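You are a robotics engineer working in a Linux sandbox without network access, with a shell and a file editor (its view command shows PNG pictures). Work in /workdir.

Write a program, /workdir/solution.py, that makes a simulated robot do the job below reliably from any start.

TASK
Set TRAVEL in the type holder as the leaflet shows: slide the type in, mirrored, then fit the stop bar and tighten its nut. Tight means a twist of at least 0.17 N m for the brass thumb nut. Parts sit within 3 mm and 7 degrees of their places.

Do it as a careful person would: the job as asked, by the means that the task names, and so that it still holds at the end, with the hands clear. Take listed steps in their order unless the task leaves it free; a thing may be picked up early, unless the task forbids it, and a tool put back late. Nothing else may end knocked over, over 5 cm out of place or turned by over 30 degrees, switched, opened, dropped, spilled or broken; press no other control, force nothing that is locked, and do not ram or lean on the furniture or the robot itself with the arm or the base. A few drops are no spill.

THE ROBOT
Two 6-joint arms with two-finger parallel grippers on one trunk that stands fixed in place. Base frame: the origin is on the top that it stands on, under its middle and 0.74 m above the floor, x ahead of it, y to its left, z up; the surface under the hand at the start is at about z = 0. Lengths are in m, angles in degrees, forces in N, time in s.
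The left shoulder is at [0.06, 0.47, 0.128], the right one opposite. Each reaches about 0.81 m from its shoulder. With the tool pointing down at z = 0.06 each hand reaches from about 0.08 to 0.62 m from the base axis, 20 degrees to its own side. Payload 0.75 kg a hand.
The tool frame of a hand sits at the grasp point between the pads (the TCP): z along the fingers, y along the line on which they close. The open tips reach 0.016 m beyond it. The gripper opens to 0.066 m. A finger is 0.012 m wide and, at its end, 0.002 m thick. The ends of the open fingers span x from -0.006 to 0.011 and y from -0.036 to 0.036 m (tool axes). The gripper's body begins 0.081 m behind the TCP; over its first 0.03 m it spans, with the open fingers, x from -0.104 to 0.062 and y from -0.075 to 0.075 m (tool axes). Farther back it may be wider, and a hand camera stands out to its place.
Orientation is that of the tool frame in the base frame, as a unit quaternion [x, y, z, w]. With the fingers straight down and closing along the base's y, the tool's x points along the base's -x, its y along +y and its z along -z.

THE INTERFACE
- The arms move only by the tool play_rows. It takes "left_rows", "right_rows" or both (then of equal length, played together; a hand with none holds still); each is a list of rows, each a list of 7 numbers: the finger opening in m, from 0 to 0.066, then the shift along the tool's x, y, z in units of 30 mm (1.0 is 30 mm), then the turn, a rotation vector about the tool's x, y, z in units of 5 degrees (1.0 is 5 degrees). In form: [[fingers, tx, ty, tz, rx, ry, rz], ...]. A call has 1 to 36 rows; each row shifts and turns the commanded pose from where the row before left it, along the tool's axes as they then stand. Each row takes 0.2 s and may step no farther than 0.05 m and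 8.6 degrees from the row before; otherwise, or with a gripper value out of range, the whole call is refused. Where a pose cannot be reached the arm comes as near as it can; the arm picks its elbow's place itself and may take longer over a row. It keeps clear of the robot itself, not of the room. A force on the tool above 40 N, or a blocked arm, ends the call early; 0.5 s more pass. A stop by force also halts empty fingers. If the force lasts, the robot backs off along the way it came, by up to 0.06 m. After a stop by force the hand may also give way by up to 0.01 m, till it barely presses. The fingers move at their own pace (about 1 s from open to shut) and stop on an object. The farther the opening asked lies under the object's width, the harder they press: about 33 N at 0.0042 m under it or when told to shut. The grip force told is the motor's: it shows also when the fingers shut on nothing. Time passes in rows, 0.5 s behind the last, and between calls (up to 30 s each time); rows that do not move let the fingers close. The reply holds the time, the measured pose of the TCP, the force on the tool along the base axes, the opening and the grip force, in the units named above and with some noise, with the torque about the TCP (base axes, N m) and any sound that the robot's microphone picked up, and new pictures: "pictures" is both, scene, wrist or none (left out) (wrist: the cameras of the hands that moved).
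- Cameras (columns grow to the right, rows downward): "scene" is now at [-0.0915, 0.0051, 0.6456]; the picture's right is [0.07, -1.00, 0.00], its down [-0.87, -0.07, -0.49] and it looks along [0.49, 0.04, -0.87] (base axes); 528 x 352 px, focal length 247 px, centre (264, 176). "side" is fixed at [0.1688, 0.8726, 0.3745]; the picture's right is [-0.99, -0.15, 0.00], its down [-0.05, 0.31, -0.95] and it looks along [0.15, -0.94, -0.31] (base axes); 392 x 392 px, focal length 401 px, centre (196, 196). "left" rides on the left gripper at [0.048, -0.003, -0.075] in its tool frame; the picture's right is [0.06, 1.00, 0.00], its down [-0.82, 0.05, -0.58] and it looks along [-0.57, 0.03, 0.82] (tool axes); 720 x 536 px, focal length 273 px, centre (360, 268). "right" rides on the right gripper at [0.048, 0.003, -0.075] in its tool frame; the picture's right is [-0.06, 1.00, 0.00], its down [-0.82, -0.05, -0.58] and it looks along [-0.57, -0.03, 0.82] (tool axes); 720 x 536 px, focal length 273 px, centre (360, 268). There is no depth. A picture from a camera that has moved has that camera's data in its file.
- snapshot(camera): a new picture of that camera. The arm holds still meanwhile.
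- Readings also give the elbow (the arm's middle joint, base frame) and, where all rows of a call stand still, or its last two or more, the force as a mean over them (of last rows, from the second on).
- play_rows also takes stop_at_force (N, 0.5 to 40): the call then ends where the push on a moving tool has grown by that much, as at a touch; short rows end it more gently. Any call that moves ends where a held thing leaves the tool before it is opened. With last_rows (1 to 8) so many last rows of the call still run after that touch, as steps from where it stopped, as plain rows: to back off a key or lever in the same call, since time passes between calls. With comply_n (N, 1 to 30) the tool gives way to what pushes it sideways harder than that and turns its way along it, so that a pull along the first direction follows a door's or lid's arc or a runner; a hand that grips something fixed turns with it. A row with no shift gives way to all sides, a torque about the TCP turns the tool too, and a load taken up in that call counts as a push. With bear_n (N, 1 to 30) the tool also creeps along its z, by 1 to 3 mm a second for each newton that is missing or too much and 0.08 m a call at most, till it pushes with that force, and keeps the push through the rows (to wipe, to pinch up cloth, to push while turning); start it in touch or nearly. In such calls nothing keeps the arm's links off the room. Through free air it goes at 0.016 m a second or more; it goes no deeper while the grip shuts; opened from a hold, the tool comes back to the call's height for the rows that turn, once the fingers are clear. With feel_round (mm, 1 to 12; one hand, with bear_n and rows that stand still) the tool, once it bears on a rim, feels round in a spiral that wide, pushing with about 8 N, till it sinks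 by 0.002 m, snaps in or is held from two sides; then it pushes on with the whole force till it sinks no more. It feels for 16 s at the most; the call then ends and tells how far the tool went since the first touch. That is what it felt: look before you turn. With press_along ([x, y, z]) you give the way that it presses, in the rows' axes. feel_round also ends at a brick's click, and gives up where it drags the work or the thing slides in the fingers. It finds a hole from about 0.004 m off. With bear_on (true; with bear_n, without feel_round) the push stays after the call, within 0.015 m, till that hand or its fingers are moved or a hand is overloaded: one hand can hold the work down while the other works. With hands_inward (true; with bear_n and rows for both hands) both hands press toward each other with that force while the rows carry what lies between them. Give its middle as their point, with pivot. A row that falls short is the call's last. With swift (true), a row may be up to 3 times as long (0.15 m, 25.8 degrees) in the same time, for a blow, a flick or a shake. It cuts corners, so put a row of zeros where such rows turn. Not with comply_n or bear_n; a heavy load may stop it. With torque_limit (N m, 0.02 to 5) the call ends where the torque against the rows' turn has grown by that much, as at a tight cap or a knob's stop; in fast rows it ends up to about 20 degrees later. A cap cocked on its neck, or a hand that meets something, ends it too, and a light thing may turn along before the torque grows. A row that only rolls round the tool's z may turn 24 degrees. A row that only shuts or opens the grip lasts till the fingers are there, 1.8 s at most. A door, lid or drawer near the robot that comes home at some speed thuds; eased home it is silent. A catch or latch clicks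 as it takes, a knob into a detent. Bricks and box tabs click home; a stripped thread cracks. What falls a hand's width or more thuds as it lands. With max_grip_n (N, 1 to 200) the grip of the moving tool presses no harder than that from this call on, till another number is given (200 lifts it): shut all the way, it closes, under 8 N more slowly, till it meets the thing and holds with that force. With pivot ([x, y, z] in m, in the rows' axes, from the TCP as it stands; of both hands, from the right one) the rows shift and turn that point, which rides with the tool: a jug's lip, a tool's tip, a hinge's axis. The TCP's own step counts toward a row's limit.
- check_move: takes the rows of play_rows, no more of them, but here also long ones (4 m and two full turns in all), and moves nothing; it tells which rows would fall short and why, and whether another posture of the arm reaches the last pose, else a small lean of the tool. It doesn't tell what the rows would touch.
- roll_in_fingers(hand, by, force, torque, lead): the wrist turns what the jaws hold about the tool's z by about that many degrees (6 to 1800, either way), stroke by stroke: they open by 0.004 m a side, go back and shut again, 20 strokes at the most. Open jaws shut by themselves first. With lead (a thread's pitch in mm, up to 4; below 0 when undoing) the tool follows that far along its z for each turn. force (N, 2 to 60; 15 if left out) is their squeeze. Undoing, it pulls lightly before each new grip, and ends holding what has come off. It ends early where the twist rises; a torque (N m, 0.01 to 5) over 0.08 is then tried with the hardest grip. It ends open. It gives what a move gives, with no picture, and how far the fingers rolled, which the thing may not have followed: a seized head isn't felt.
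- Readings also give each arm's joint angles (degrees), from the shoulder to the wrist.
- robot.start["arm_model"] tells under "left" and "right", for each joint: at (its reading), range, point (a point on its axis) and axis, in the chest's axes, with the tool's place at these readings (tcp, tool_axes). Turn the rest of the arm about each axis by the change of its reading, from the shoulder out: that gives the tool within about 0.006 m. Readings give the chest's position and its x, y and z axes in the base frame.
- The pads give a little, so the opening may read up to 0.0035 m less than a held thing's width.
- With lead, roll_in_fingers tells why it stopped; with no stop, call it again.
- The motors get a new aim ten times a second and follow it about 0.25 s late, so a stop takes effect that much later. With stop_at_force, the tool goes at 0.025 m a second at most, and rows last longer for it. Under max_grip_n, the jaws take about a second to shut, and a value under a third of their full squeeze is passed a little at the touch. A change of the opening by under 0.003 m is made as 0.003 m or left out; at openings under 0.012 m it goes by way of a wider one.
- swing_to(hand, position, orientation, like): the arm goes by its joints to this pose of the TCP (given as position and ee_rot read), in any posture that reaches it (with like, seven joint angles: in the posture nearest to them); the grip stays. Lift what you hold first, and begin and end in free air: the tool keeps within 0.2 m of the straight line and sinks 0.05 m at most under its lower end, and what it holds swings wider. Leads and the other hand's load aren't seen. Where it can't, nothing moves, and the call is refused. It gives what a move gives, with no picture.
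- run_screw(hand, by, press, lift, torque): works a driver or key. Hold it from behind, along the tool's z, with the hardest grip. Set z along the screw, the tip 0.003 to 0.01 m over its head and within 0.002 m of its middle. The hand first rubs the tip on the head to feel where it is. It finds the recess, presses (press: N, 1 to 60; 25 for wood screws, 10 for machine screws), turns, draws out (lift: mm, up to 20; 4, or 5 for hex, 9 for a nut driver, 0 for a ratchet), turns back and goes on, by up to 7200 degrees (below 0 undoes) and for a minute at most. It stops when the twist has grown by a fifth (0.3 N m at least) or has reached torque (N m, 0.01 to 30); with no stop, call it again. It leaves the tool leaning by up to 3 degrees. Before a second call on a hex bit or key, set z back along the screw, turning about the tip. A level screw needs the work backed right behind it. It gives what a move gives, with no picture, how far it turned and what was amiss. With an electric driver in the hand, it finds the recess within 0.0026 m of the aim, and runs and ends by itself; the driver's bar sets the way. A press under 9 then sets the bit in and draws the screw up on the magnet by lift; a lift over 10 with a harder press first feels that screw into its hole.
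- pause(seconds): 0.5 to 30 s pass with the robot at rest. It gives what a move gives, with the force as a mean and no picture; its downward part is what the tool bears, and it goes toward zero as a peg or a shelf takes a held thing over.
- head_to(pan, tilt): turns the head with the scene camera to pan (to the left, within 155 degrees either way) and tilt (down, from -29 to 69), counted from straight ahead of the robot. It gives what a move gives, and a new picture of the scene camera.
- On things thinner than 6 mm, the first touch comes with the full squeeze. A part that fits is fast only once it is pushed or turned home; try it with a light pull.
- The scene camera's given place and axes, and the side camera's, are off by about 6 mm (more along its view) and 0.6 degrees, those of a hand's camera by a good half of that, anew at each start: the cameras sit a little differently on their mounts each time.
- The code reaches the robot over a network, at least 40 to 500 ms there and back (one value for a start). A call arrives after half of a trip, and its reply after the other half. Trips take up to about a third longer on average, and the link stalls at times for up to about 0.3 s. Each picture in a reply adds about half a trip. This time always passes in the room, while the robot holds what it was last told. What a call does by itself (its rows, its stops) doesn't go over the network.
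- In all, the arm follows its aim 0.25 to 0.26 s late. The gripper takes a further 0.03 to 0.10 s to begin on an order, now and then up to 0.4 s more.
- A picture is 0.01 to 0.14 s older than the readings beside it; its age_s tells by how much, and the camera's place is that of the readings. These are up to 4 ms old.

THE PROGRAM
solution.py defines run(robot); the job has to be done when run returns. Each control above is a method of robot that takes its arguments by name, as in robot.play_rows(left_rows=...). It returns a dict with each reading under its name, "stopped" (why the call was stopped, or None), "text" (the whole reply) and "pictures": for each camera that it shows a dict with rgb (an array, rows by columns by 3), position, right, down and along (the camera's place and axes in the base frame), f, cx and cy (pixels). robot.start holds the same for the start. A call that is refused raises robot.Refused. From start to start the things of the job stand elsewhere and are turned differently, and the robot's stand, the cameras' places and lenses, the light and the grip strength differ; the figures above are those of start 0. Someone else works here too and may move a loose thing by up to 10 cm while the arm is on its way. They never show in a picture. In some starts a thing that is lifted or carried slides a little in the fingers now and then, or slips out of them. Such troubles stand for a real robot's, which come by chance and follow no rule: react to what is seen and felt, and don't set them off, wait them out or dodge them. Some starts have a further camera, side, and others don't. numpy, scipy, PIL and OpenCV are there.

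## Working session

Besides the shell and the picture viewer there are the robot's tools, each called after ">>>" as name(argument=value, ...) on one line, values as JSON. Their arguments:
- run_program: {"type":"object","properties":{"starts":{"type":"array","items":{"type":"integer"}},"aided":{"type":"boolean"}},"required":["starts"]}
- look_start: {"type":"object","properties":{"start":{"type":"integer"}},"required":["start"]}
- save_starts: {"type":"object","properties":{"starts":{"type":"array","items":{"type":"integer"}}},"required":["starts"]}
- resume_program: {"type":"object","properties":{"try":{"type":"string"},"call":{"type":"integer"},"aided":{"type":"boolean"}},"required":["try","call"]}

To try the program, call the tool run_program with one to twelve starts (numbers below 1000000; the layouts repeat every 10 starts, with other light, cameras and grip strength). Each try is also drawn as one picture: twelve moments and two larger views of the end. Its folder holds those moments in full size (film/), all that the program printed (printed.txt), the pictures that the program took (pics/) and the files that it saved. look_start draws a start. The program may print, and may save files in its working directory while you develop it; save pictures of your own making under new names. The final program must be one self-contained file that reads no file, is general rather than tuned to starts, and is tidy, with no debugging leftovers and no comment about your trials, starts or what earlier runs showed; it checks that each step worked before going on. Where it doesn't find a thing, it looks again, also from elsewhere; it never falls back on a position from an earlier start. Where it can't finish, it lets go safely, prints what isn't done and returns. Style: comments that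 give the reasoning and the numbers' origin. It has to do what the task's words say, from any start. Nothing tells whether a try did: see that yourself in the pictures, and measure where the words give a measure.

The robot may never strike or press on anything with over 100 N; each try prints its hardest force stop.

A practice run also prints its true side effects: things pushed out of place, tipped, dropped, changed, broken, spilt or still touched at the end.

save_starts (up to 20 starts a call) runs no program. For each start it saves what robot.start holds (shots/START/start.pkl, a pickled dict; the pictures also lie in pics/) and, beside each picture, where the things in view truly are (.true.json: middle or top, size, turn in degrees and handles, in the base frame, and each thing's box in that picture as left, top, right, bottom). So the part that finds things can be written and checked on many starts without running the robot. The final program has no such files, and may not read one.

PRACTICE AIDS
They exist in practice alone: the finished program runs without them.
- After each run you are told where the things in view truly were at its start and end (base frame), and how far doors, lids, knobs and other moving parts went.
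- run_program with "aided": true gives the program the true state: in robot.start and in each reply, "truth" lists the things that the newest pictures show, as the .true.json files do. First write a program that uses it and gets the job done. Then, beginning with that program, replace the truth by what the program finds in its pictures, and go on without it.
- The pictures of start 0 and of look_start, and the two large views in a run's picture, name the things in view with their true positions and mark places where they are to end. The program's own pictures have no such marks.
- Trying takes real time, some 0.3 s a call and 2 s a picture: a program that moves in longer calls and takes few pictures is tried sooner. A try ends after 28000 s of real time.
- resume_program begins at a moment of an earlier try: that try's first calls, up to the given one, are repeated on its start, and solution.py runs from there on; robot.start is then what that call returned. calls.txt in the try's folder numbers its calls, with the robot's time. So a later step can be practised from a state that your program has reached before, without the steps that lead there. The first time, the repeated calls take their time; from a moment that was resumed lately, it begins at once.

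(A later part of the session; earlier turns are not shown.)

```bash
cd /workdir; ls runs runs/004*; sed -n 1,90p runs/004*/printed.txt | cut -c1-130
```

```text
runs:
002_start4
003_start0
004_start0
004_start14

runs/004_start0:
calls.txt
film
film.png
log.pkl
pics
printed.txt
solution.py

runs/004_start14:
calls.txt
film
film.png
log.pkl
pics
printed.txt
solution.py
left cmd [0.33 0.2  0.2 ] err mm [2.7 0.3 5.2] rot [-0.3 -0.5  0.7] None [-0.3, -1.1, 0.8] 0.066
left cmd [0.33 0.06 0.09] err mm [ 1.8  3.8 -0.5] rot [1.  0.  0.6] None [-2.1, 3.8, 0.3] 0.066
left cmd [0.332 0.06  0.09 ] err mm [-0.1  2.6 -0.1] rot [0.7 0.1 0.2] None [-2.1, 3.0, 0.6] 0.066
left cmd [0.334 0.06  0.09 ] err mm [-1.7  2.  -1. ] rot [ 0.7  0.1 -0. ] None [-2.8, 4.3, -0.8] 0.066
left cmd [0.336 0.06  0.09 ] err mm [-1.6  1.5 -0.2] rot [ 0.7  0.1 -0. ] None [-3.4, 3.6, 0.0] 0.066
left cmd [0.338 0.06  0.09 ] err mm [-2.2  1.3 -0.4] rot [ 0.7  0.1 -0. ] None [-3.0, 4.4, -0.9] 0.066
left cmd [0.34 0.06 0.09] err mm [-1.8  1.3 -1. ] rot [ 0.7  0.1 -0. ] None [-3.5, 4.4, -0.1] 0.066
left cmd [0.342 0.06  0.09 ] err mm [-1.7  0.7 -0.7] rot [ 0.7  0.1 -0. ] None [-2.4, 5.0, -0.4] 0.066
left cmd [0.344 0.06  0.09 ] err mm [-1.7  0.9 -1.4] rot [ 0.7  0.1 -0. ] None [-2.5, 3.9, -1.1] 0.066
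left cmd [0.342 0.06  0.09 ] err mm [ 0.5  0.9 -1.3] rot [ 0.7  0.1 -0. ] None [-1.1, 1.7, -0.2] 0.066
left cmd [0.34 0.06 0.09] err mm [ 2.7  0.5 -1.3] rot [ 0.6  0.1 -0. ] None [0.3, -2.0, 0.4] 0.066
left cmd [0.338 0.06  0.09 ] err mm [ 4.1  1.5 -3.4] rot [0.7 0.1 0.2] None [1.6, -2.8, 1.5] 0.066
left cmd [0.336 0.06  0.09 ] err mm [ 4.9  1.8 -4.9] rot [0.9 0.2 0.2] None [2.2, -3.6, 1.0] 0.066
left cmd [0.334 0.06  0.09 ] err mm [ 4.8  1.7 -7.1] rot [1.  0.3 0.2] None [3.6, -4.0, 0.3] 0.066
left cmd [0.332 0.06  0.09 ] err mm [ 5.2  1.  -7.5] rot [1.  0.3 0.2] None [3.0, -4.2, -0.2] 0.066
left cmd [0.33 0.06 0.09] err mm [ 4.8  1.7 -9.1] rot [1.1 0.5 0.2] None [2.5, -3.6, 0.2] 0.066
left cmd [0.328 0.06  0.09 ] err mm [ 4.   2.4 -9.2] rot [1.1 0.5 0.2] None [3.8, -4.9, -0.3] 0.066
left cmd [0.326 0.06  0.09 ] err mm [ 4.5  1.7 -9.3] rot [1.2 0.4 0.2] None [3.4, -4.6, -0.1] 0.066
left cmd [0.324 0.06  0.09 ] err mm [ 4.9  1.9 -9. ] rot [1.2 0.4 0.2] None [4.0, -5.3, -0.8] 0.066
left cmd [0.322 0.06  0.09 ] err mm [ 4.7  3.  -9.2] rot [1.1 0.5 0.2] None [3.3, -4.5, -1.2] 0.066
left cmd [0.32 0.06 0.09] err mm [ 4.4  2.3 -9.1] rot [1.3 0.5 0.2] None [3.5, -4.5, -1.2] 0.066
left cmd [0.318 0.06  0.09 ] err mm [ 3.7  2.  -9.2] rot [1.3 0.5 0.2] None [2.5, -3.6, -1.2] 0.066
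left cmd [0.316 0.06  0.09 ] err mm [ 3.6  2.1 -8.9] rot [1.2 0.4 0.2] None [3.2, -4.9, -0.6] 0.066
left cmd [0.318 0.06  0.09 ] err mm [ 1.4  2.1 -8.8] rot [1.2 0.4 0.2] None [0.6, -1.0, 0.2] 0.066
left cmd [0.32 0.06 0.09] err mm [-0.6  2.3 -8.7] rot [1.1 0.5 0.2] None [-0.4, -1.0, -1.6] 0.066
left cmd [0.322 0.06  0.09 ] err mm [-2.7  2.5 -8.3] rot [ 1.3  0.5 -0. ] None [-1.3, 2.5, -1.8] 0.066
left cmd [0.324 0.06  0.09 ] err mm [-4.   2.3 -7.3] rot [ 1.3  0.5 -0. ] None [-1.8, 1.6, -0.8] 0.066
left cmd [0.326 0.06  0.09 ] err mm [-2.6  1.2 -3.3] rot [ 0.8  0.2 -0. ] None [-1.6, 3.0, 0.3] 0.066
left cmd [0.328 0.06  0.09 ] err mm [-2.5  1.7 -2.4] rot [ 0.7  0.2 -0. ] None [-2.4, 4.4, -0.9] 0.066
left cmd [0.33 0.06 0.09] err mm [-2.3  1.2 -1.8] rot [ 0.6  0.1 -0. ] None [-2.5, 4.2, -0.8] 0.066
left cmd [0.33  0.062 0.09 ] err mm [-1.1  0.  -1.7] rot [ 0.6  0.1 -0. ] None [-0.8, -0.8, 1.2] 0.066
left cmd [0.33  0.064 0.09 ] err mm [-0.2 -1.9 -1.7] rot [ 0.5  0.  -0. ] None [1.2, -2.9, 0.4] 0.066
left cmd [0.33  0.066 0.09 ] err mm [ 0.6 -1.6 -4.4] rot [ 0.8  0.2 -0. ] None [1.4, -3.2, 0.5] 0.066
left cmd [0.33  0.068 0.09 ] err mm [ 0.  -2.1 -6.9] rot [ 1.1  0.4 -0. ] None [1.9, -4.1, 0.1] 0.066
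left cmd [0.33 0.07 0.09] err mm [ 0.1 -1.7 -9.2] rot [ 1.1  0.5 -0. ] None [3.8, -6.0, 0.1] 0.066
left cmd [0.33  0.072 0.09 ] err mm [ 0.3 -1.8 -8.7] rot [ 1.1  0.5 -0. ] None [3.2, -4.8, 0.3] 0.066
left cmd [0.33  0.074 0.09 ] err mm [ 0.7 -1.8 -9.2] rot [ 1.1  0.5 -0. ] None [2.6, -4.7, 0.1] 0.066
left cmd [0.33  0.072 0.09 ] err mm [ 0.6  0.5 -9.1] rot [ 1.1  0.5 -0. ] None [1.6, -2.7, -0.2] 0.066
left cmd [0.33 0.07 0.09] err mm [-0.2  3.3 -8.7] rot [ 1.3  0.6 -0. ] None [-0.3, 1.4, -1.8] 0.066
left cmd [0.33  0.068 0.09 ] err mm [ 0.6  4.2 -6.4] rot [ 1.2  0.6 -0. ] None [-1.6, 3.0, -1.3] 0.066
left cmd [0.33  0.066 0.09 ] err mm [ 2.   4.1 -3. ] rot [0.8 0.2 0.1] None [-2.3, 3.6, -1.4] 0.066
left cmd [0.33  0.064 0.09 ] err mm [ 2.6  5.1 -1.1] rot [0.6 0.1 0.1] None [-2.4, 4.4, -1.0] 0.066
left cmd [0.33  0.062 0.09 ] err mm [ 2.4  5.1 -1.8] rot [0.6 0.1 0.1] None [-2.4, 4.0, -0.8] 0.066
left cmd [0.33 0.06 0.09] err mm [ 2.4  4.8 -0.8] rot [0.6 0.1 0.1] None [-3.3, 3.8, -0.4] 0.066
left cmd [0.33  0.058 0.09 ] err mm [ 2.6  4.7 -1.3] rot [0.6 0.1 0.1] None [-2.5, 3.5, -1.5] 0.066
left cmd [0.33  0.056 0.09 ] err mm [ 2.9  4.9 -2. ] rot [0.6 0.1 0.2] None [-2.5, 5.3, -0.6] 0.066
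left cmd [0.33  0.054 0.09 ] err mm [ 3.3  4.4 -1.7] rot [0.6 0.1 0.2] None [-3.2, 4.4, -0.7] 0.066
left cmd [0.33  0.052 0.09 ] err mm [ 3.5  4.5 -1.6] rot [0.7 0.1 0.2] None [-2.6, 3.6, -0.8] 0.066
left cmd [0.33 0.05 0.09] err mm [ 3.4  5.4 -2.1] rot [0.7 0.1 0.2] None [-3.1, 4.9, -0.1] 0.066
left cmd [0.33  0.048 0.09 ] err mm [ 4.   4.9 -1.5] rot [0.6 0.1 0.2] None [-2.5, 4.6, -1.2] 0.066
left cmd [0.33  0.046 0.09 ] err mm [ 3.4  4.6 -1.3] rot [0.6 0.1 0.2] None [-2.8, 4.8, -0.1] 0.066
left cmd [0.33  0.048 0.09 ] err mm [ 3.5  2.2 -1.3] rot [0.5 0.  0.2] None [-0.3, -0.2, 0.6] 0.066
left cmd [0.33 0.05 0.09] err mm [ 2.9  1.1 -3.4] rot [0.7 0.1 0.2] None [1.8, -3.5, -0.3] 0.066
left cmd [0.33  0.052 0.09 ] err mm [ 2.2  0.2 -5.3] rot [0.9 0.2 0.2] None [3.1, -3.7, 0.5] 0.066
left cmd [0.33  0.054 0.09 ] err mm [ 1.3 -0.2 -7.8] rot [1.1 0.5 0.2] None [2.7, -4.2, 0.2] 0.066
left cmd [0.33  0.056 0.09 ] err mm [ 0.2 -0.9 -9.7] rot [1.3 0.5 0.2] None [2.9, -5.4, -0.3] 0.066
left cmd [0.33  0.058 0.09 ] err mm [-0.8 -0.9 -9.6] rot [ 1.1  0.5 -0. ] None [3.6, -5.2, -0.1] 0.066
left cmd [0.33 0.06 0.09] err mm [-0.3 -1.8 -9.3] rot [ 1.1  0.5 -0. ] None [3.1, -5.2, -0.9] 0.066
left cmd [0.33  0.06  0.092] err mm [ 0.1 -1.2 -9.9] rot [ 1.1  0.4 -0. ] None [2.6, -4.4, -0.6] 0.066
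left cmd [0.33  0.06  0.094] err mm [ -0.7  -0.1 -11.1] rot [ 1.4  0.6 -0. ] None [0.9, -3.2, -1.4] 0.066
left cmd [0.33  0.06  0.096] err mm [ -1.1   1.  -11.9] rot [ 1.5  0.6 -0. ] None [0.3, -2.8, -1.3] 0.066
left cmd [0.33  0.06  0.098] err mm [ -1.6   1.6 -13. ] rot [ 1.8  0.8 -0. ] None [1.2, -1.0, -0.6] 0.066
left cmd [0.33 0.06 0.1 ] err mm [ -1.8   1.9 -14.2] rot [ 1.9  0.9 -0. ] None [-1.3, -0.2, -2.7] 0.066
left cmd [0.33  0.06  0.102] err mm [ -1.9   2.1 -14.1] rot [ 1.9  0.9 -0. ] None [-0.6, -1.2, -1.5] 0.066
left cmd [0.33  0.06  0.104] err mm [ -1.8   2.2 -13.8] rot [ 1.9  0.9 -0. ] None [-0.8, -0.8, -2.1] 0.066
left cmd [0.33  0.06  0.102] err mm [ -1.3   1.3 -11.7] rot [1.6 0.8 0.2] None [1.6, -2.2, -0.5] 0.066
left cmd [0.33 0.06 0.1 ] err mm [-0.3  0.1 -9.4] rot [1.1 0.5 0.2] None [1.9, -4.0, -0.5] 0.066
left cmd [0.33  0.06  0.098] err mm [ 0.1 -0.6 -7.3] rot [1.1 0.4 0.2] None [2.4, -3.5, 0.7] 0.066
left cmd [0.33  0.06  0.096] err mm [ 0.5 -1.1 -5.8] rot [0.7 0.2 0.2] None [1.7, -3.3, 0.5] 0.066
left cmd [0.33  0.06  0.094] err mm [ 0.4 -0.4 -5.3] rot [0.7 0.2 0.2] None [2.5, -3.8, 0.2] 0.066
left cmd [0.33  0.06  0.092] err mm [ 0.5 -0.5 -3.3] rot [0.7 0.2 0.2] None [1.5, -1.7, 1.3] 0.066
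left cmd [0.33 0.06 0.09] err mm [ 1.1 -1.7 -1.7] rot [0.5 0.  0.2] None [1.7, -2.8, 0.5] 0.066
left cmd [0.33  0.06  0.088] err mm [ 1.1 -1.9 -0.6] rot [ 0.4 -0.1  0.2] None [0.8, -2.3, 0.8] 0.066
left cmd [0.33  0.06  0.086] err mm [ 1.5 -1.8 -0.4] rot [ 0.2 -0.1  0.2] None [1.4, -1.0, 1.5] 0.066
left cmd [0.33  0.06  0.084] err mm [ 1.  -1.3  0.1] rot [0.3 0.  0.1] None [0.2, -0.1, 1.1] 0.066
left cmd [0.33  0.06  0.082] err mm [ 1.2 -1.6  1. ] rot [ 0.2 -0.1  0.2] None [0.4, -1.7, 0.6] 0.066
left cmd [0.33 0.06 0.08] err mm [ 1.  -1.   1.2] rot [ 0.2 -0.2  0.2] None [0.7, -1.4, 0.4] 0.066
left cmd [0.33  0.06  0.078] err mm [ 1.4 -1.5  2.8] rot [ 0.  -0.3  0.1] None [-0.2, -0.9, 1.7] 0.066
left cmd [0.33  0.06  0.076] err mm [ 1.6 -1.8  2.8] rot [ 0.  -0.3  0.1] None [-0.4, 0.0, 1.1] 0.066
left cmd [0.33  0.06  0.078] err mm [ 1.3 -1.3  0.3] rot [ 0.2 -0.2  0.2] None [0.0, 0.2, 0.8] 0.066
left cmd [0.33 0.06 0.08] err mm [ 0.7  0.1 -1.8] rot [0.5 0.  0.1] None [-0.2, 0.8, -0.7] 0.066
left cmd [0.33  0.06  0.082] err mm [ 0.   1.2 -3.5] rot [0.8 0.2 0.1] None [-1.1, 1.1, -0.6] 0.066
left cmd [0.33  0.06  0.084] err mm [-0.6  2.  -5.4] rot [1.  0.3 0.2] None [-1.7, 1.7, -1.1] 0.066
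left cmd [0.33  0.06  0.086] err mm [-0.9  2.5 -7. ] rot [1.2 0.6 0.2] None [-2.9, 2.7, -1.6] 0.066
left cmd [0.33  0.06  0.088] err mm [-0.7  2.3 -7.4] rot [1.2 0.6 0.2] None [-0.6, 2.0, -1.8] 0.066
left cmd [0.33 0.06 0.09] err mm [-0.9  2.1 -8.2] rot [1.3 0.5 0.2] None [-1.0, 1.3, -1.4] 0.066
left cmd [0.34095693 0.06395734 0.07786815] err mm [-0.3 -0.1 -8.1] rot [ 1.2  0.2 -0.5] None [2.6, -4.0, 0.1] 0.066
left cmd [0.34835972 0.118725   0.14045507] err mm [ 2.4  4.5 -1.2] rot [ 0.4 -0.   0.9] None [-2.9, 4.3, -1.7] 0.066
left cmd [0.29268685 0.15593109 0.08729589] err mm [ 0.5  1.5 -5.4] rot [ 0.8  0.  -0. ] None [2.3, -2.9, -0.4] 0.066
left cmd [0.29226557 0.03485666 0.12194371] err mm [ 2.2  2.9 -2. ] rot [ 0.6 -0.1  0.3] None [-1.8, 4.8, -0.6] 0.066
```

```bash
cd /workdir; cat > logs.py <<'E'
import pickle,cv2,numpy as np
def load(run):
    out=[];f=open(f'/workdir/runs/{run}/log.pkl','rb')
    while True:
        try: out.append(pickle.load(f))
        except (EOFError,pickle.UnpicklingError): break
    return out
def pic(p):
    return {**p,'rgb':cv2.imdecode(p['rgb'],1)}
E
python3 -c "
from logs import *
L=load('004_start0')
prev=None
for i,(n,kw,o,tag) in enumerate(L):
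    if 'truth' in o:
        h=[t for t in (o['truth']['things'] if isinstance(o['truth'],dict) else o['truth']) if 'holder' in t['name'] and 'steel' in t['name']]
        c=(h[0]['centre'],h[0]['yaw']) if h else None
        if c and c!=prev: print(i,o['time'],c,o['left_position'],o['right_position'],o['stopped']); prev=c
print(L[136][2]['text']);print(L[137][2]['text']);print(L[137][2].keys()); print(str(L[2][2]['truth'])[:600])
"; sed -n 130,140p runs/004_start0/printed.txt; sed -n 132,140p runs/004_start14/printed.txt
```

```text
1 2.5 ([0.33, 0.132, 0.02], -90.0) [0.3327, 0.2003, 0.2052] [0.3946, -0.4698, 0.2028] None
123 193.7 ([0.294, 0.151, 0.02], -105.0) [0.304, 0.1034, 0.0263] [0.3951, -0.4695, 0.2028] None
124 196.1 ([0.304, 0.13, 0.02], -103.0) [0.3253, 0.0541, 0.0435] [0.3951, -0.4695, 0.2028] None
125 201.3 ([0.306, 0.127, 0.02], -102.0) [0.3832, 0.0942, 0.0254] [0.3951, -0.4695, 0.2028] None
127 208.7 ([0.298, 0.129, 0.02], -105.0) [0.2694, 0.0134, 0.0299] [0.3951, -0.4695, 0.2028] None
129 212.4 ([0.293, 0.13, 0.02], -106.0) [0.3113, 0.057, 0.0232] [0.3951, -0.4695, 0.2028] None
135 225.7 ([0.292, 0.131, 0.02], -107.0) [0.4383, 0.0714, 0.0746] [0.3951, -0.4695, 0.2028] None
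time: 229.5
left_position: [0.438, 0.0722, 0.0689]
left_ee_rot: [0.9, 0.414, 0.057, -0.126]
left_contact_force: [-1.6, 2.3, -0.8]
left_mean force: [-2.36, 2.48, -0.4]
left_wrist_torque: [-0.07, 0.0, -0.04]
left_width: 0.0656
left_grip_force: 0.0
left_joint angles: [50.1, 62.7, 0.0, 18.0, -10.8, 111.4, -83.4]
left_elbow: [0.2492, 0.244, 0.213]
right_position: [0.3318, -0.0934, 0.1968]
right_ee_rot: [-0.379, 0.925, -0.008, -0.001]
right_contact_force: [-2.5, -4.3, -0.8]
right_mean force: [-2.49, -3.35, -1.36]
right_wrist_torque: [0.03, 0.01, -0.04]
right_width: 0.066
right_grip_force: 0.0
right_joint angles: [54.5, 21.7, 0.0, 66.0, -0.8, 92.8, 10.0]
right_elbow: [0.1569, -0.3339, 0.3849]
right joints allow a turn about the tool's z of: [160.0, -180.0]
chest position: [0.0, -0.0001, 0.128]
chest axes: [[1.0, 0.0, 0.0], [0.0, 1.0, 0.0], [0.0, 0.0, 1.0]]
head pan, tilt: [4.3, 60.8]
time: 230.8
left_position: [0.438, 0.0721, 0.0691]
left_ee_rot: [0.9, 0.414, 0.057, -0.126]
left_contact_force: [-2.2, 2.3, 0.2]
left_wrist_torque: [-0.03, 0.0, 0.02]
left_width: 0.0656
left_grip_force: 0.1
left_joint angles: [50.1, 62.7, 0.0, 18.0, -10.8, 111.4, -83.4]
left_elbow: [0.2492, 0.244, 0.213]
right_position: [0.3394, -0.0533, 0.166]
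right_ee_rot: [-0.465, 0.883, 0.031, 0.059]
right_contact_force: [-0.2, -0.9, 0.8]
right_wrist_torque: [-0.04, 0.02, -0.06]
right_width: 0.066
right_grip_force: 0.0
right_joint angles: [56.2, 23.9, 0.0, 68.9, -0.1, 79.7, 0.6]
right_elbow: [0.158, -0.3241, 0.3779]
right hand out of reach, approached as far as the arm can: row 3 (row 3: the arm would meet the other arm; short by 0.015 m and 4.0 degrees)
right joints allow a turn about the tool's z of: [0.0, -170.0]
chest position: [0.0, -0.0001, 0.128]
chest axes: [[1.0, 0.0, 0.0], [0.0, 1.0, 0.0], [0.0, 0.0, 1.0]]
head pan, tilt: [4.3, 60.8]
dict_keys(['stopped', 'text', 'time', 'left_position', 'left_ee_rot', 'left_contact_force', 'left_wrist_torque', 'left_width', 'left_grip_force', 'left_joint angles', 'left_elbow', 'right_position', 'right_ee_rot', 'right_contact_force', 'right_wrist_torque', 'right_width', 'right_grip_force', 'right_joint angles', 'right_elbow', 'right hand out of reach, approached as far as the arm can', "right joints allow a turn about the tool's z of", 'chest position', 'chest axes', 'head pan, tilt', 'truth', 'pictures'])
[{'name': 'brass diamond ornament', 'centre': [0.302, 0.373, 0.014], 'size': [0.014, 0.024, 0.021], 'yaw': -85.0, 'tilt': 0, 'foot_top_z': [0.004, 0.025]}, {'name': 'brass l letter', 'centre': [0.219, -0.066, 0.014], 'size': [0.015, 0.024, 0.021], 'yaw': -88.0, 'tilt': 0, 'foot_top_z': [0.004, 0.025]}, {'name': 'brass e letter', 'centre': [0.306, 0.323, 0.014], 'size': [0.016, 0.024, 0.021], 'yaw': -85.0, 'tilt': 0, 'foot_top_z': [0.004, 0.025]}, {'name': 'brass v letter', 'centre': [0.236, 0.368, 0.014], 'size': [0.019, 0.024, 0.021], 'yaw': -85.0, 'tilt': 0, 'foot_top_z': [0.004, 0.025]}, {'
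left cmd [0.33 0.05 0.1 ] err mm [-19.7  12.6 -78.4] rot [ 13.8  10.2 -83. ] None [6.4, -1.5, 6.5] 0.0244
left cmd [0.33 0.05 0.1 ] err mm [-23.2  11.3 -79.6] rot [ 13.7  10.3 -83.2] None [6.0, -1.5, 6.0] 0.0147
left cmd [0.33 0.05 0.1 ] err mm [-24.7  10.9 -80. ] rot [ 13.4  10.4 -83.2] None [5.0, -0.5, 5.2] 0.0
left cmd [0.3  0.35 0.2 ] err mm [ 138.3 -278.6 -125.4] rot [   8.2   17.4 -129.9] None [-1.1, 1.6, 0.8] 0.0656
right cmd [ 0.33 -0.09  0.2 ] err mm [ 1.8 -3.4 -3.2] rot [-0.9 -0.2 -0.4] None [-2.5, -4.3, -0.8] 0.066
right cmd [0.34795178 0.00578294 0.11186557] err mm [ -8.6 -59.1  54.1] rot [-11.1   6.6 -18.1] None [-0.2, -0.9, 0.8] 0.066
right cmd [ 0.3324846  -0.01099091  0.09627791] err mm [-13.  -56.7  47.5] rot [-12.2   6.6 -17.4] None [2.8, 4.1, 0.7] 0.066
right cmd [0.3083359  0.03630286 0.11284412] err mm [ 13.8 -65.7  44. ] rot [-13.    6.5 -20. ] None [-2.8, -12.4, 0.0] 0.066
right cmd [0.35878132 0.05791875 0.10014708] err mm [-27.8 -80.5  54.9] rot [-12.6   6.7 -12.4] None [-4.1, -10.2, 3.0] 0.0658
right cmd [0.35182717 0.03612549 0.09175697] err mm [-35.1 -70.7  52. ] rot [-12.1   6.8 -12. ] None [1.2, 2.0, 2.3] 0.066
right cmd [ 0.32348283 -0.01410072  0.09904668] err mm [-40.8 -59.9  63.3] rot [-12.3   6.8 -12. ] None [3.1, 3.0, 0.6] 0.066
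left cmd [0.33 0.05 0.1 ] err mm [203.6  72.8 -48.8] rot [-0.7 -1.1 -1. ] None [2.1, -1.3, -0.2] 0.0
left cmd [0.3  0.35 0.2 ] err mm [206.2  70.3 -59.6] rot [-1.3 -0.1 -1.8] None [4.3, -0.5, 1.2] 0.0659
right cmd [ 0.33 -0.09  0.2 ] err mm [ 24.6 -28.9  -8.2] rot [-3.9  1.3 -5. ] None [2.1, 3.2, 0.3] 0.0659
right cmd [0.34795178 0.00578294 0.11186557] err mm [ 35.8 -40.3  -3. ] rot [-3.4  0.3 -5.4] None [0.1, -1.2, 1.3] 0.0659
right cmd [ 0.3324846  -0.01099091  0.09627791] err mm [ 28.1 -36.7 -13. ] rot [-4.2  1.  -4.5] None [3.3, 3.6, -0.9] 0.0659
right cmd [0.3083359  0.03630286 0.11284412] err mm [ 37.  -39.7  -9.2] rot [-3.7  0.8 -5.1] None [-2.5, -3.6, -0.5] 0.0659
right cmd [0.35878132 0.05791875 0.10014708] err mm [ 34.1 -41.5 -10.9] rot [-3.7  0.7 -4.6] None [-4.0, -5.0, -0.8] 0.0659
right cmd [0.35182717 0.03612549 0.09175697] err mm [ 36.4 -41.2 -19.8] rot [-4.3  1.2 -4.7] None [3.4, 4.9, -1.2] 0.0659
right cmd [ 0.32348283 -0.01410072  0.09904668] err mm [ 29.9 -34.8 -13.2] rot [-4.2  0.9 -4.1] None [2.8, 3.6, -1.6] 0.0659
```

View /workdir/runs/004_start0/film.png

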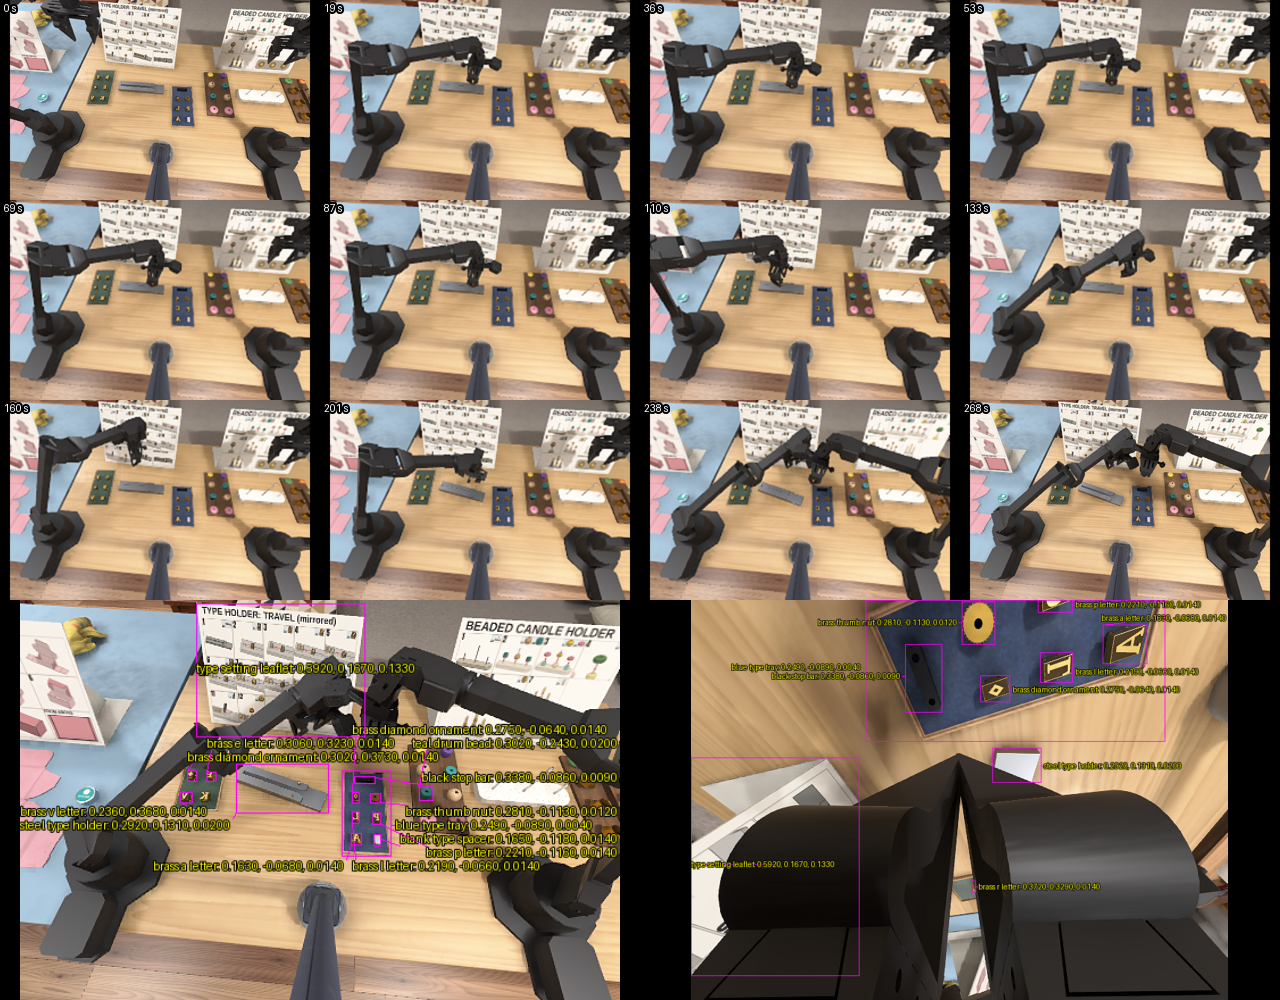

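```bash
cd /workdir; cat > kin.py <<'E'
import numpy as np
from scipy.spatial.transform import Rotation as Rot
IDX=[0,1,3,4,5,6]
class Kin:
    def __init__(s,start,side):
        m=start['arm_model'][side];c=np.array(start['chest position'])
        s.q0=np.radians(m['at'])[IDX];s.pt=np.array(m['point'])[IDX]+c
        a=np.array(m['axis'])[IDX];s.ax=a/np.linalg.norm(a,axis=1)[:,None]
        s.p0=np.array(m['tcp'])+c;s.R0=Rot.from_matrix(np.array(m['tool_axes']).T).as_matrix()
        s.rng=np.radians(m['range'])[IDX]
    def fk(s,q,full=False):
        R=np.eye(3);t=np.zeros(3);A=[];P=[]
        for i in range(6):
            A.append(R@s.ax[i]);P.append(R@s.pt[i]+t)
            r=Rot.from_rotvec(s.ax[i]*(q[i]-s.q0[i])).as_matrix()
            t=t+R@(s.pt[i]-r@s.pt[i]);R=R@r
        p=R@s.p0+t;A=np.array(A);P=np.array(P)
        J=np.vstack([np.cross(A,p-P).T,A.T])
        if full: return p,R@s.R0,J,A,P
        return p,R@s.R0,J
    def ik(s,p,R,q):
        q=q.copy()
        for i in range(30):
            a,B,J=s.fk(q);e=np.r_[p-a,Rot.from_matrix(R@B.T).as_rotvec()]
            if np.abs(e).max()<1e-6:break
            d=np.linalg.solve(J.T@J+1e-6*np.eye(6),J.T@e);q+=d*min(1,0.3/np.abs(d).max())
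        return q
E
cat > an1.py <<'E'
from logs import *
from kin import *
np.set_printoptions(precision=2,suppress=True,linewidth=200)
L=load('004_start0');K=Kin(L[0][2],'left')
for i,(n,kw,o,tag) in enumerate(L[:125]):
    q=np.radians(o['left_joint angles'])[IDX];p,R,J=K.fk(q)
    Rm=Rot.from_quat(o['left_ee_rot']).as_matrix()
    if i==0: continue
    qm=K.ik(np.array(o['left_position']),Rm,q)
    qc=K.ik(tag[1],tag[2],q)
    if i<34 or i>85: print(i,n[:4],'fk',(p-o['left_position'])*1000,'qc',np.degrees(qc),'e',np.degrees(q-qc),[k for k in o if 'reach' in k])
E
python3 an1.py
```

```text
1 play fk [-0.12 -0.12 -0.04] qc [44.99  4.47 89.86  0.   85.71 -0.06] e [-0.19 -0.17 -0.76 -0.2   0.29  0.56] []
2 play fk [ 0.36  0.1  -0.34] qc [ 56.63  29.44  74.1   -0.02  76.5  -33.41] e [-0.23  0.16 -0.1  -0.58  0.7   0.51] []
3 paus fk [ 0.16  0.03 -0.14] qc [ 56.63  29.44  74.1   -0.02  76.5  -33.41] e [-0.23  0.16 -0.2  -0.38  0.7   0.31] []
4 paus fk [ 0.03 -0.05  0.26] qc [ 56.63  29.44  74.1   -0.02  76.5  -33.41] e [-0.23  0.16 -0.3  -0.28  0.7   0.21] []
5 play fk [-0.1   0.01 -0.59] qc [ 56.44  29.66  73.72  -0.02  76.65 -33.6 ] e [-0.04  0.04  0.08 -0.28  0.55  0.3 ] []
6 play fk [-0.02 -0.12  0.46] qc [ 56.25  29.89  73.34  -0.02  76.81 -33.79] e [ 0.15 -0.09  0.26 -0.28  0.39  0.29] []
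7 play fk [-0.02  0.32  0.14] qc [ 56.05  30.12  72.95  -0.03  76.97 -33.99] e [ 0.15 -0.02  0.05 -0.27  0.63  0.29] []
8 play fk [-0.04  0.01 -0.72] qc [ 55.86  30.35  72.56  -0.03  77.13 -34.18] e [ 0.24  0.05  0.14 -0.27  0.47  0.28] []
9 play fk [-0.28 -0.12 -0.68] qc [ 55.67  30.59  72.16  -0.03  77.29 -34.37] e [ 0.23  0.11  0.14 -0.27  0.41  0.27] []
10 play fk [-0.02  0.09 -0.01] qc [ 55.48  30.82  71.76  -0.03  77.46 -34.56] e [ 0.22  0.18 -0.16 -0.27  0.64  0.36] []
11 play fk [-0.15  0.22 -0.03] qc [ 55.29  31.06  71.35  -0.03  77.63 -34.75] e [ 0.21  0.14  0.05 -0.27  0.47  0.35] []
12 play fk [-0.12 -0.1  -0.49] qc [ 55.48  30.82  71.76  -0.03  77.46 -34.56] e [ 0.02  0.48 -0.46 -0.27  0.64  0.16] []
13 play fk [-0.13  0.01 -0.49] qc [ 55.67  30.59  72.16  -0.03  77.29 -34.37] e [-0.17  0.71 -0.86 -0.27  0.71 -0.03] []
14 play fk [-0.19 -0.03 -0.43] qc [ 55.86  30.35  72.56  -0.03  77.13 -34.18] e [-0.36  0.95 -0.86 -0.27  0.67 -0.12] []
15 play fk [-0.1  -0.24 -0.45] qc [ 56.05  30.12  72.95  -0.03  76.97 -33.99] e [-0.45  1.18 -0.95 -0.27  0.63 -0.21] []
16 play fk [-0.16 -0.04 -0.79] qc [ 56.25  29.89  73.34  -0.02  76.81 -33.79] e [-0.45  1.41 -0.84 -0.28  0.49 -0.21] []
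17 play fk [ 0.06 -0.37  0.48] qc [ 56.44  29.66  73.72  -0.02  76.65 -33.6 ] e [-0.44  1.54 -1.22 -0.28  0.65 -0.2 ] []
18 play fk [-0.35  0.01  0.28] qc [ 56.63  29.44  74.1   -0.02  76.5  -33.41] e [-0.43  1.56 -0.9  -0.28  0.6  -0.29] []
19 play fk [ 0.12 -0.29  0.28] qc [ 56.83  29.21  74.48  -0.02  76.35 -33.21] e [-0.43  1.39 -0.58 -0.28  0.35 -0.19] []
20 play fk [-0.28  0.2   0.23] qc [ 57.03  28.99  74.85  -0.02  76.2  -33.01] e [-0.43  1.51 -0.75 -0.28  0.5  -0.19] []
21 play fk [-0.62 -0.17  0.14] qc [ 57.22  28.77  75.22  -0.02  76.05 -32.82] e [-0.42  1.53 -0.82 -0.28  0.55 -0.18] []
22 play fk [-0.2  -0.1  -0.11] qc [ 57.42  28.55  75.59  -0.02  75.9  -32.62] e [-0.52  1.45 -0.59 -0.28  0.5  -0.28] []
23 play fk [0.43 0.06 0.48] qc [ 57.62  28.34  75.95  -0.02  75.76 -32.42] e [-0.52  1.46 -0.75 -0.28  0.54 -0.18] []
24 play fk [-0.3  -0.57  0.27] qc [ 57.82  28.12  76.31  -0.02  75.61 -32.22] e [-0.32  1.48 -0.71 -0.28  0.49 -0.08] []
25 play fk [0.28 0.13 0.  ] qc [ 58.02  27.91  76.66  -0.02  75.47 -32.02] e [-0.42  1.39 -0.56 -0.28  0.43 -0.18] []
26 play fk [-0.23 -0.32 -0.1 ] qc [ 57.82  28.12  76.31  -0.02  75.61 -32.22] e [-0.12  1.18 -0.21 -0.28  0.29  0.02] []
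27 play fk [-0.41 -0.23 -0.19] qc [ 57.62  28.34  75.95  -0.02  75.76 -32.42] e [ 0.08  0.96  0.15 -0.28  0.24  0.22] []
28 play fk [ 0.47 -0.09 -0.08] qc [ 57.42  28.55  75.59  -0.02  75.9  -32.62] e [ 0.18  0.75  0.41 -0.28  0.2   0.32] []
29 play fk [-0.15 -0.01 -0.58] qc [ 57.22  28.77  75.22  -0.02  76.05 -32.82] e [ 0.38  0.53  0.68 -0.28  0.15  0.42] []
30 play fk [0.14 0.03 0.28] qc [ 57.03  28.99  74.85  -0.02  76.2  -33.01] e [ 0.27  0.21  0.25 -0.28  0.3   0.41] []
31 play fk [-0.21 -0.05  0.39] qc [ 56.83  29.21  74.48  -0.02  76.35 -33.21] e [ 0.27 -0.01  0.42 -0.28  0.25  0.41] []
32 play fk [ 0.01 -0.15 -0.24] qc [ 56.63  29.44  74.1   -0.02  76.5  -33.41] e [ 0.27  0.06  0.3  -0.28  0.2   0.41] []
33 play fk [ 0.04  0.28 -0.33] qc [ 56.5   29.1   74.68  -0.02  76.27 -33.53] e [ 0.2   0.4  -0.28 -0.28  0.53  0.33] []
86 play fk [-0.19 -0.18 -0.24] qc [ 56.63  29.64  74.55  -0.02  75.85 -33.41] e [ 0.07  0.76  0.15 -0.28  0.35  0.21] []
87 play fk [-0.35 -0.03 -0.32] qc [ 56.63  29.54  74.33  -0.02  76.17 -33.41] e [ 0.07  0.86  0.07 -0.28  0.43  0.21] []
88 play fk [-0.01 -0.05 -0.5 ] qc [ 56.63  29.44  74.1   -0.02  76.5  -33.41] e [ 0.07  0.96  0.1  -0.28  0.3   0.21] []
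89 play fk [0.22 0.23 0.24] qc [ 53.68  23.15  87.85   4.78  57.3  -28.95] e [ 0.22  1.15 -0.45 -0.68  0.4   0.05] []
90 play fk [ 0.23  0.05 -0.02] qc [ 55.62  27.81  68.52 -11.49  94.82 -25.55] e [-0.52 -0.11  0.48 -0.21 -0.02  0.35] []
91 play fk [-0.52 -0.06 -0.02] qc [ 54.66  14.82  98.12  -2.47  72.79 -33.23] e [ 0.14  0.68  0.18 -0.53 -0.09  0.33] []
92 play fk [-0.1  -0.3  -0.06] qc [61.7  25.77 74.02  0.52 76.35 20.9 ] e [-0.2   0.13  0.18 -0.42  0.15 -0.  ] []
93 play fk [ 0.02 -0.26 -0.06] qc [37.6  14.02 92.1   5.87 77.5  -3.08] e [ 0.3   1.18 -0.6  -0.27 -0.1   0.48] []
94 play fk [-0.16 -0.31  0.26] qc [ 51.74  31.93  69.64  -1.76  91.84 142.14] e [-0.34 -0.03  0.06 -0.34  0.26 -0.34] []
95 play fk [-0.01 -0.05  0.42] qc [ 50.08  19.04  89.7    7.04  73.46 132.86] e [ 0.32  1.26 -0.8  -0.34  0.44  0.54] []
96 play fk [-0.18  0.2  -0.28] qc [ 56.44  12.16 103.69  -7.33  57.07  69.66] e [-0.24  0.74 -0.19 -0.17  0.43  0.54] []
97 play fk [ 0.26  0.36 -0.6 ] qc [58.03 33.19 66.62 -5.22 71.77 57.43] e [-0.23  0.01  0.48 -0.38 -0.17  0.27] []
98 play fk [ 0.05 -0.25 -0.07] qc [ 56.52  21.21  87.85   4.15  71.65 -47.2 ] e [-0.02  1.19 -0.55 -0.35 -0.05  0.3 ] []
99 play fk [-0.03  0.23  0.04] qc [ 56.79  25.44  71.17  -2.2   75.88 -44.46] e [-0.29 -0.24  0.33 -0.3   0.32 -0.14] []
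100 play fk [ 0.02 -0.18 -0.32] qc [ 47.02   2.66 110.39  -3.57  58.88 -43.39] e [ 0.28  1.04 -0.59 -0.13 -0.08  0.29] []
101 play fk [-0.15 -0.11 -0.17] qc [52.78 20.96 80.83 -6.35 72.13 55.14] e [-0.28 -0.06  0.37 -0.15  0.17 -0.34] []
102 play fk [ 0.13 -0.58  0.04] qc [52.2  14.55 88.21 -9.89 76.74 43.24] e [ 0.3   1.25 -0.71  0.09  0.06  0.56] []
103 play fk [ 0.03 -0.22 -0.07] qc [ 59.77  58.93  12.3  -11.31 116.34 -21.54] e [-0.37 -2.03  4.6   0.01 -2.04  3.24] ['left hand out of reach, approached as far as the arm can']
104 play fk [ 0.04 -0.13 -0.33] qc [ 47.2    9.6  101.78  -6.79  59.16  -2.33] e [ 0.8  -1.    2.92 -0.91 -1.66  3.93] []
105 play fk [ 0.12 -0.25 -0.01] qc [ 52.53  13.88  95.75   4.69  64.68 -52.99] e [ 0.27 -2.08  3.65 -0.59 -2.48  3.49] []
106 play fk [-0.4  -0.11 -0.54] qc [ 57.03  13.65 102.25  -7.18  66.28  22.77] e [ 0.47 -1.45  1.85 -0.22 -1.48  3.63] []
107 play fk [-0.   -0.44  0.2 ] qc [ 55.12  16.41  98.32  -7.72  77.2  145.6 ] e [ 0.78 -1.51  2.78  0.42 -1.8   3.  ] []
108 play fk [-0.3   0.04  0.06] qc [ 60.39  34.74  56.76  -4.27  99.51 322.16] e [  -4.39  -17.44   38.74   -2.23  -20.31 -147.06] ['left hand out of reach, approached as far as the arm can']
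109 play fk [-0.01  0.13 -0.26] qc [ 54.06  17.57  85.06  -5.72  75.97 318.87] e [   1.64   18.43  -12.56    6.72   16.83 -143.77] []
110 play fk [ 0.16 -0.28  0.11] qc [ 46.72  11.2  100.57  -6.11  70.66  50.54] e [  8.98  24.8  -28.17   7.11  22.14 124.56] ['left hand out of reach, approached as far as the arm can']
111 play fk [ 0.09 -0.18 -0.04] qc [59.14 22.11 76.73 -3.79 85.67 24.09] e [-14.04  32.29 -43.73   1.99  26.73 103.71] []
112 play fk [-0.45 -0.16 -0.49] qc [ 61.71  25.43  82.99  -5.87  76.6  -22.34] e [-17.81  30.57 -42.59   4.27  28.    99.64] []
113 play fk [ 0.34 -0.04  0.18] qc [54.22 39.16 48.52  1.78 93.55 50.7 ] e [-15.12  -1.56  12.98  -9.38   2.35 101.9 ] []
114 play fk [-0.71 -0.36 -0.53] qc [ 42.28  11.55 101.68   6.34  55.65 -57.16] e [ 15.02  21.55 -21.88 -21.24  34.45 137.46] []
115 play fk [ 0.   -0.45  0.24] qc [ 56.95  33.74  57.14  -4.   100.85 137.54] e [-11.05  13.56  -8.44   1.8   12.55  37.46] ['left hand out of reach, approached as far as the arm can']
116 play fk [ 0.34 -0.07  0.44] qc [ 38.1    4.82 101.92  11.2   68.75 -48.54] e [  8.5    0.18   4.88 -15.6    5.75  61.24] []
117 play fk [ 0.05 -0.53  0.11] qc [ 54.64   4.27 105.72  -2.78  57.97   7.79] e [  1.36  15.53 -11.42 -11.12  20.43  50.81] []
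118 play fk [-0.3  -0.61  0.14] qc [ 61.68  36.99  58.1  -12.56  92.28 -28.19] e [-13.18  18.91 -17.     0.36  21.32  31.99] []
119 play fk [-0.08 -0.42  0.09] qc [  59.71   32.41   61.82   -1.95   78.63 -207.14] e [-11.51  17.39 -13.62  -9.35  16.77  35.44] []
120 play fk [-0.01 -0.32  0.21] qc [  54.55   21.64   83.2     4.26   60.27 -349.89] e [ -6.35  28.16 -34.8  -15.76  34.83 175.09] ['left hand out of reach, approached as far as the arm can']
121 play fk [-0.29 -0.4   0.01] qc [  53.59   14.53   98.84  -10.26   66.29 -225.85] e [ -5.79  52.67 -83.74   8.76  42.11 105.05] ['left hand out of reach, approached as far as the arm can']
122 play fk [0.44 0.29 0.09] qc [ 48.48   3.28 110.2   -2.36  56.4  -27.59] e [ -0.78  64.12 -95.     0.76  52.7  -96.01] ['left hand out of reach, approached as far as the arm can']
123 play fk [ 0.1  -0.1  -0.24] qc [ 59.77  34.93  66.82   4.83  80.81 -27.13] e [  1.93   0.27  12.68 -16.83   1.19 -86.67] []
124 play fk [ 0.11 -0.12 -0.09] qc [56.26 27.74 70.29 -4.63 82.63 10.66] e [  4.94  13.56  -6.59  -4.67   4.17 -89.66] []
```

```bash
cd /workdir; python3 -c "
from logs import *
L=load('004_start14')
ims=[pic(o['pictures']['left'])['rgb'] for i,(n,kw,o,t) in enumerate(L) if i in (2,90,91,92,94,97)]
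ims+=[pic(o['pictures']['left'])['rgb'] for i,(n,kw,o,t) in enumerate(L) if i in (131,132,133)]
W=np.vstack([np.hstack(ims[i:i+3]) for i in (0,3,6)])[...,::-1]
cv2.imwrite('v/a.png',cv2.resize(W,None,fx=.7,fy=.7,interpolation=cv2.INTER_AREA))
print([ (i,L[i][2]['left_width']) for i in range(128,136)])
"
```

```text
[(128, 0.0659), (129, 0.0659), (130, 0.054), (131, 0.04), (132, 0.0241), (133, 0.0141), (134, 0.0), (135, 0.0659)]
```

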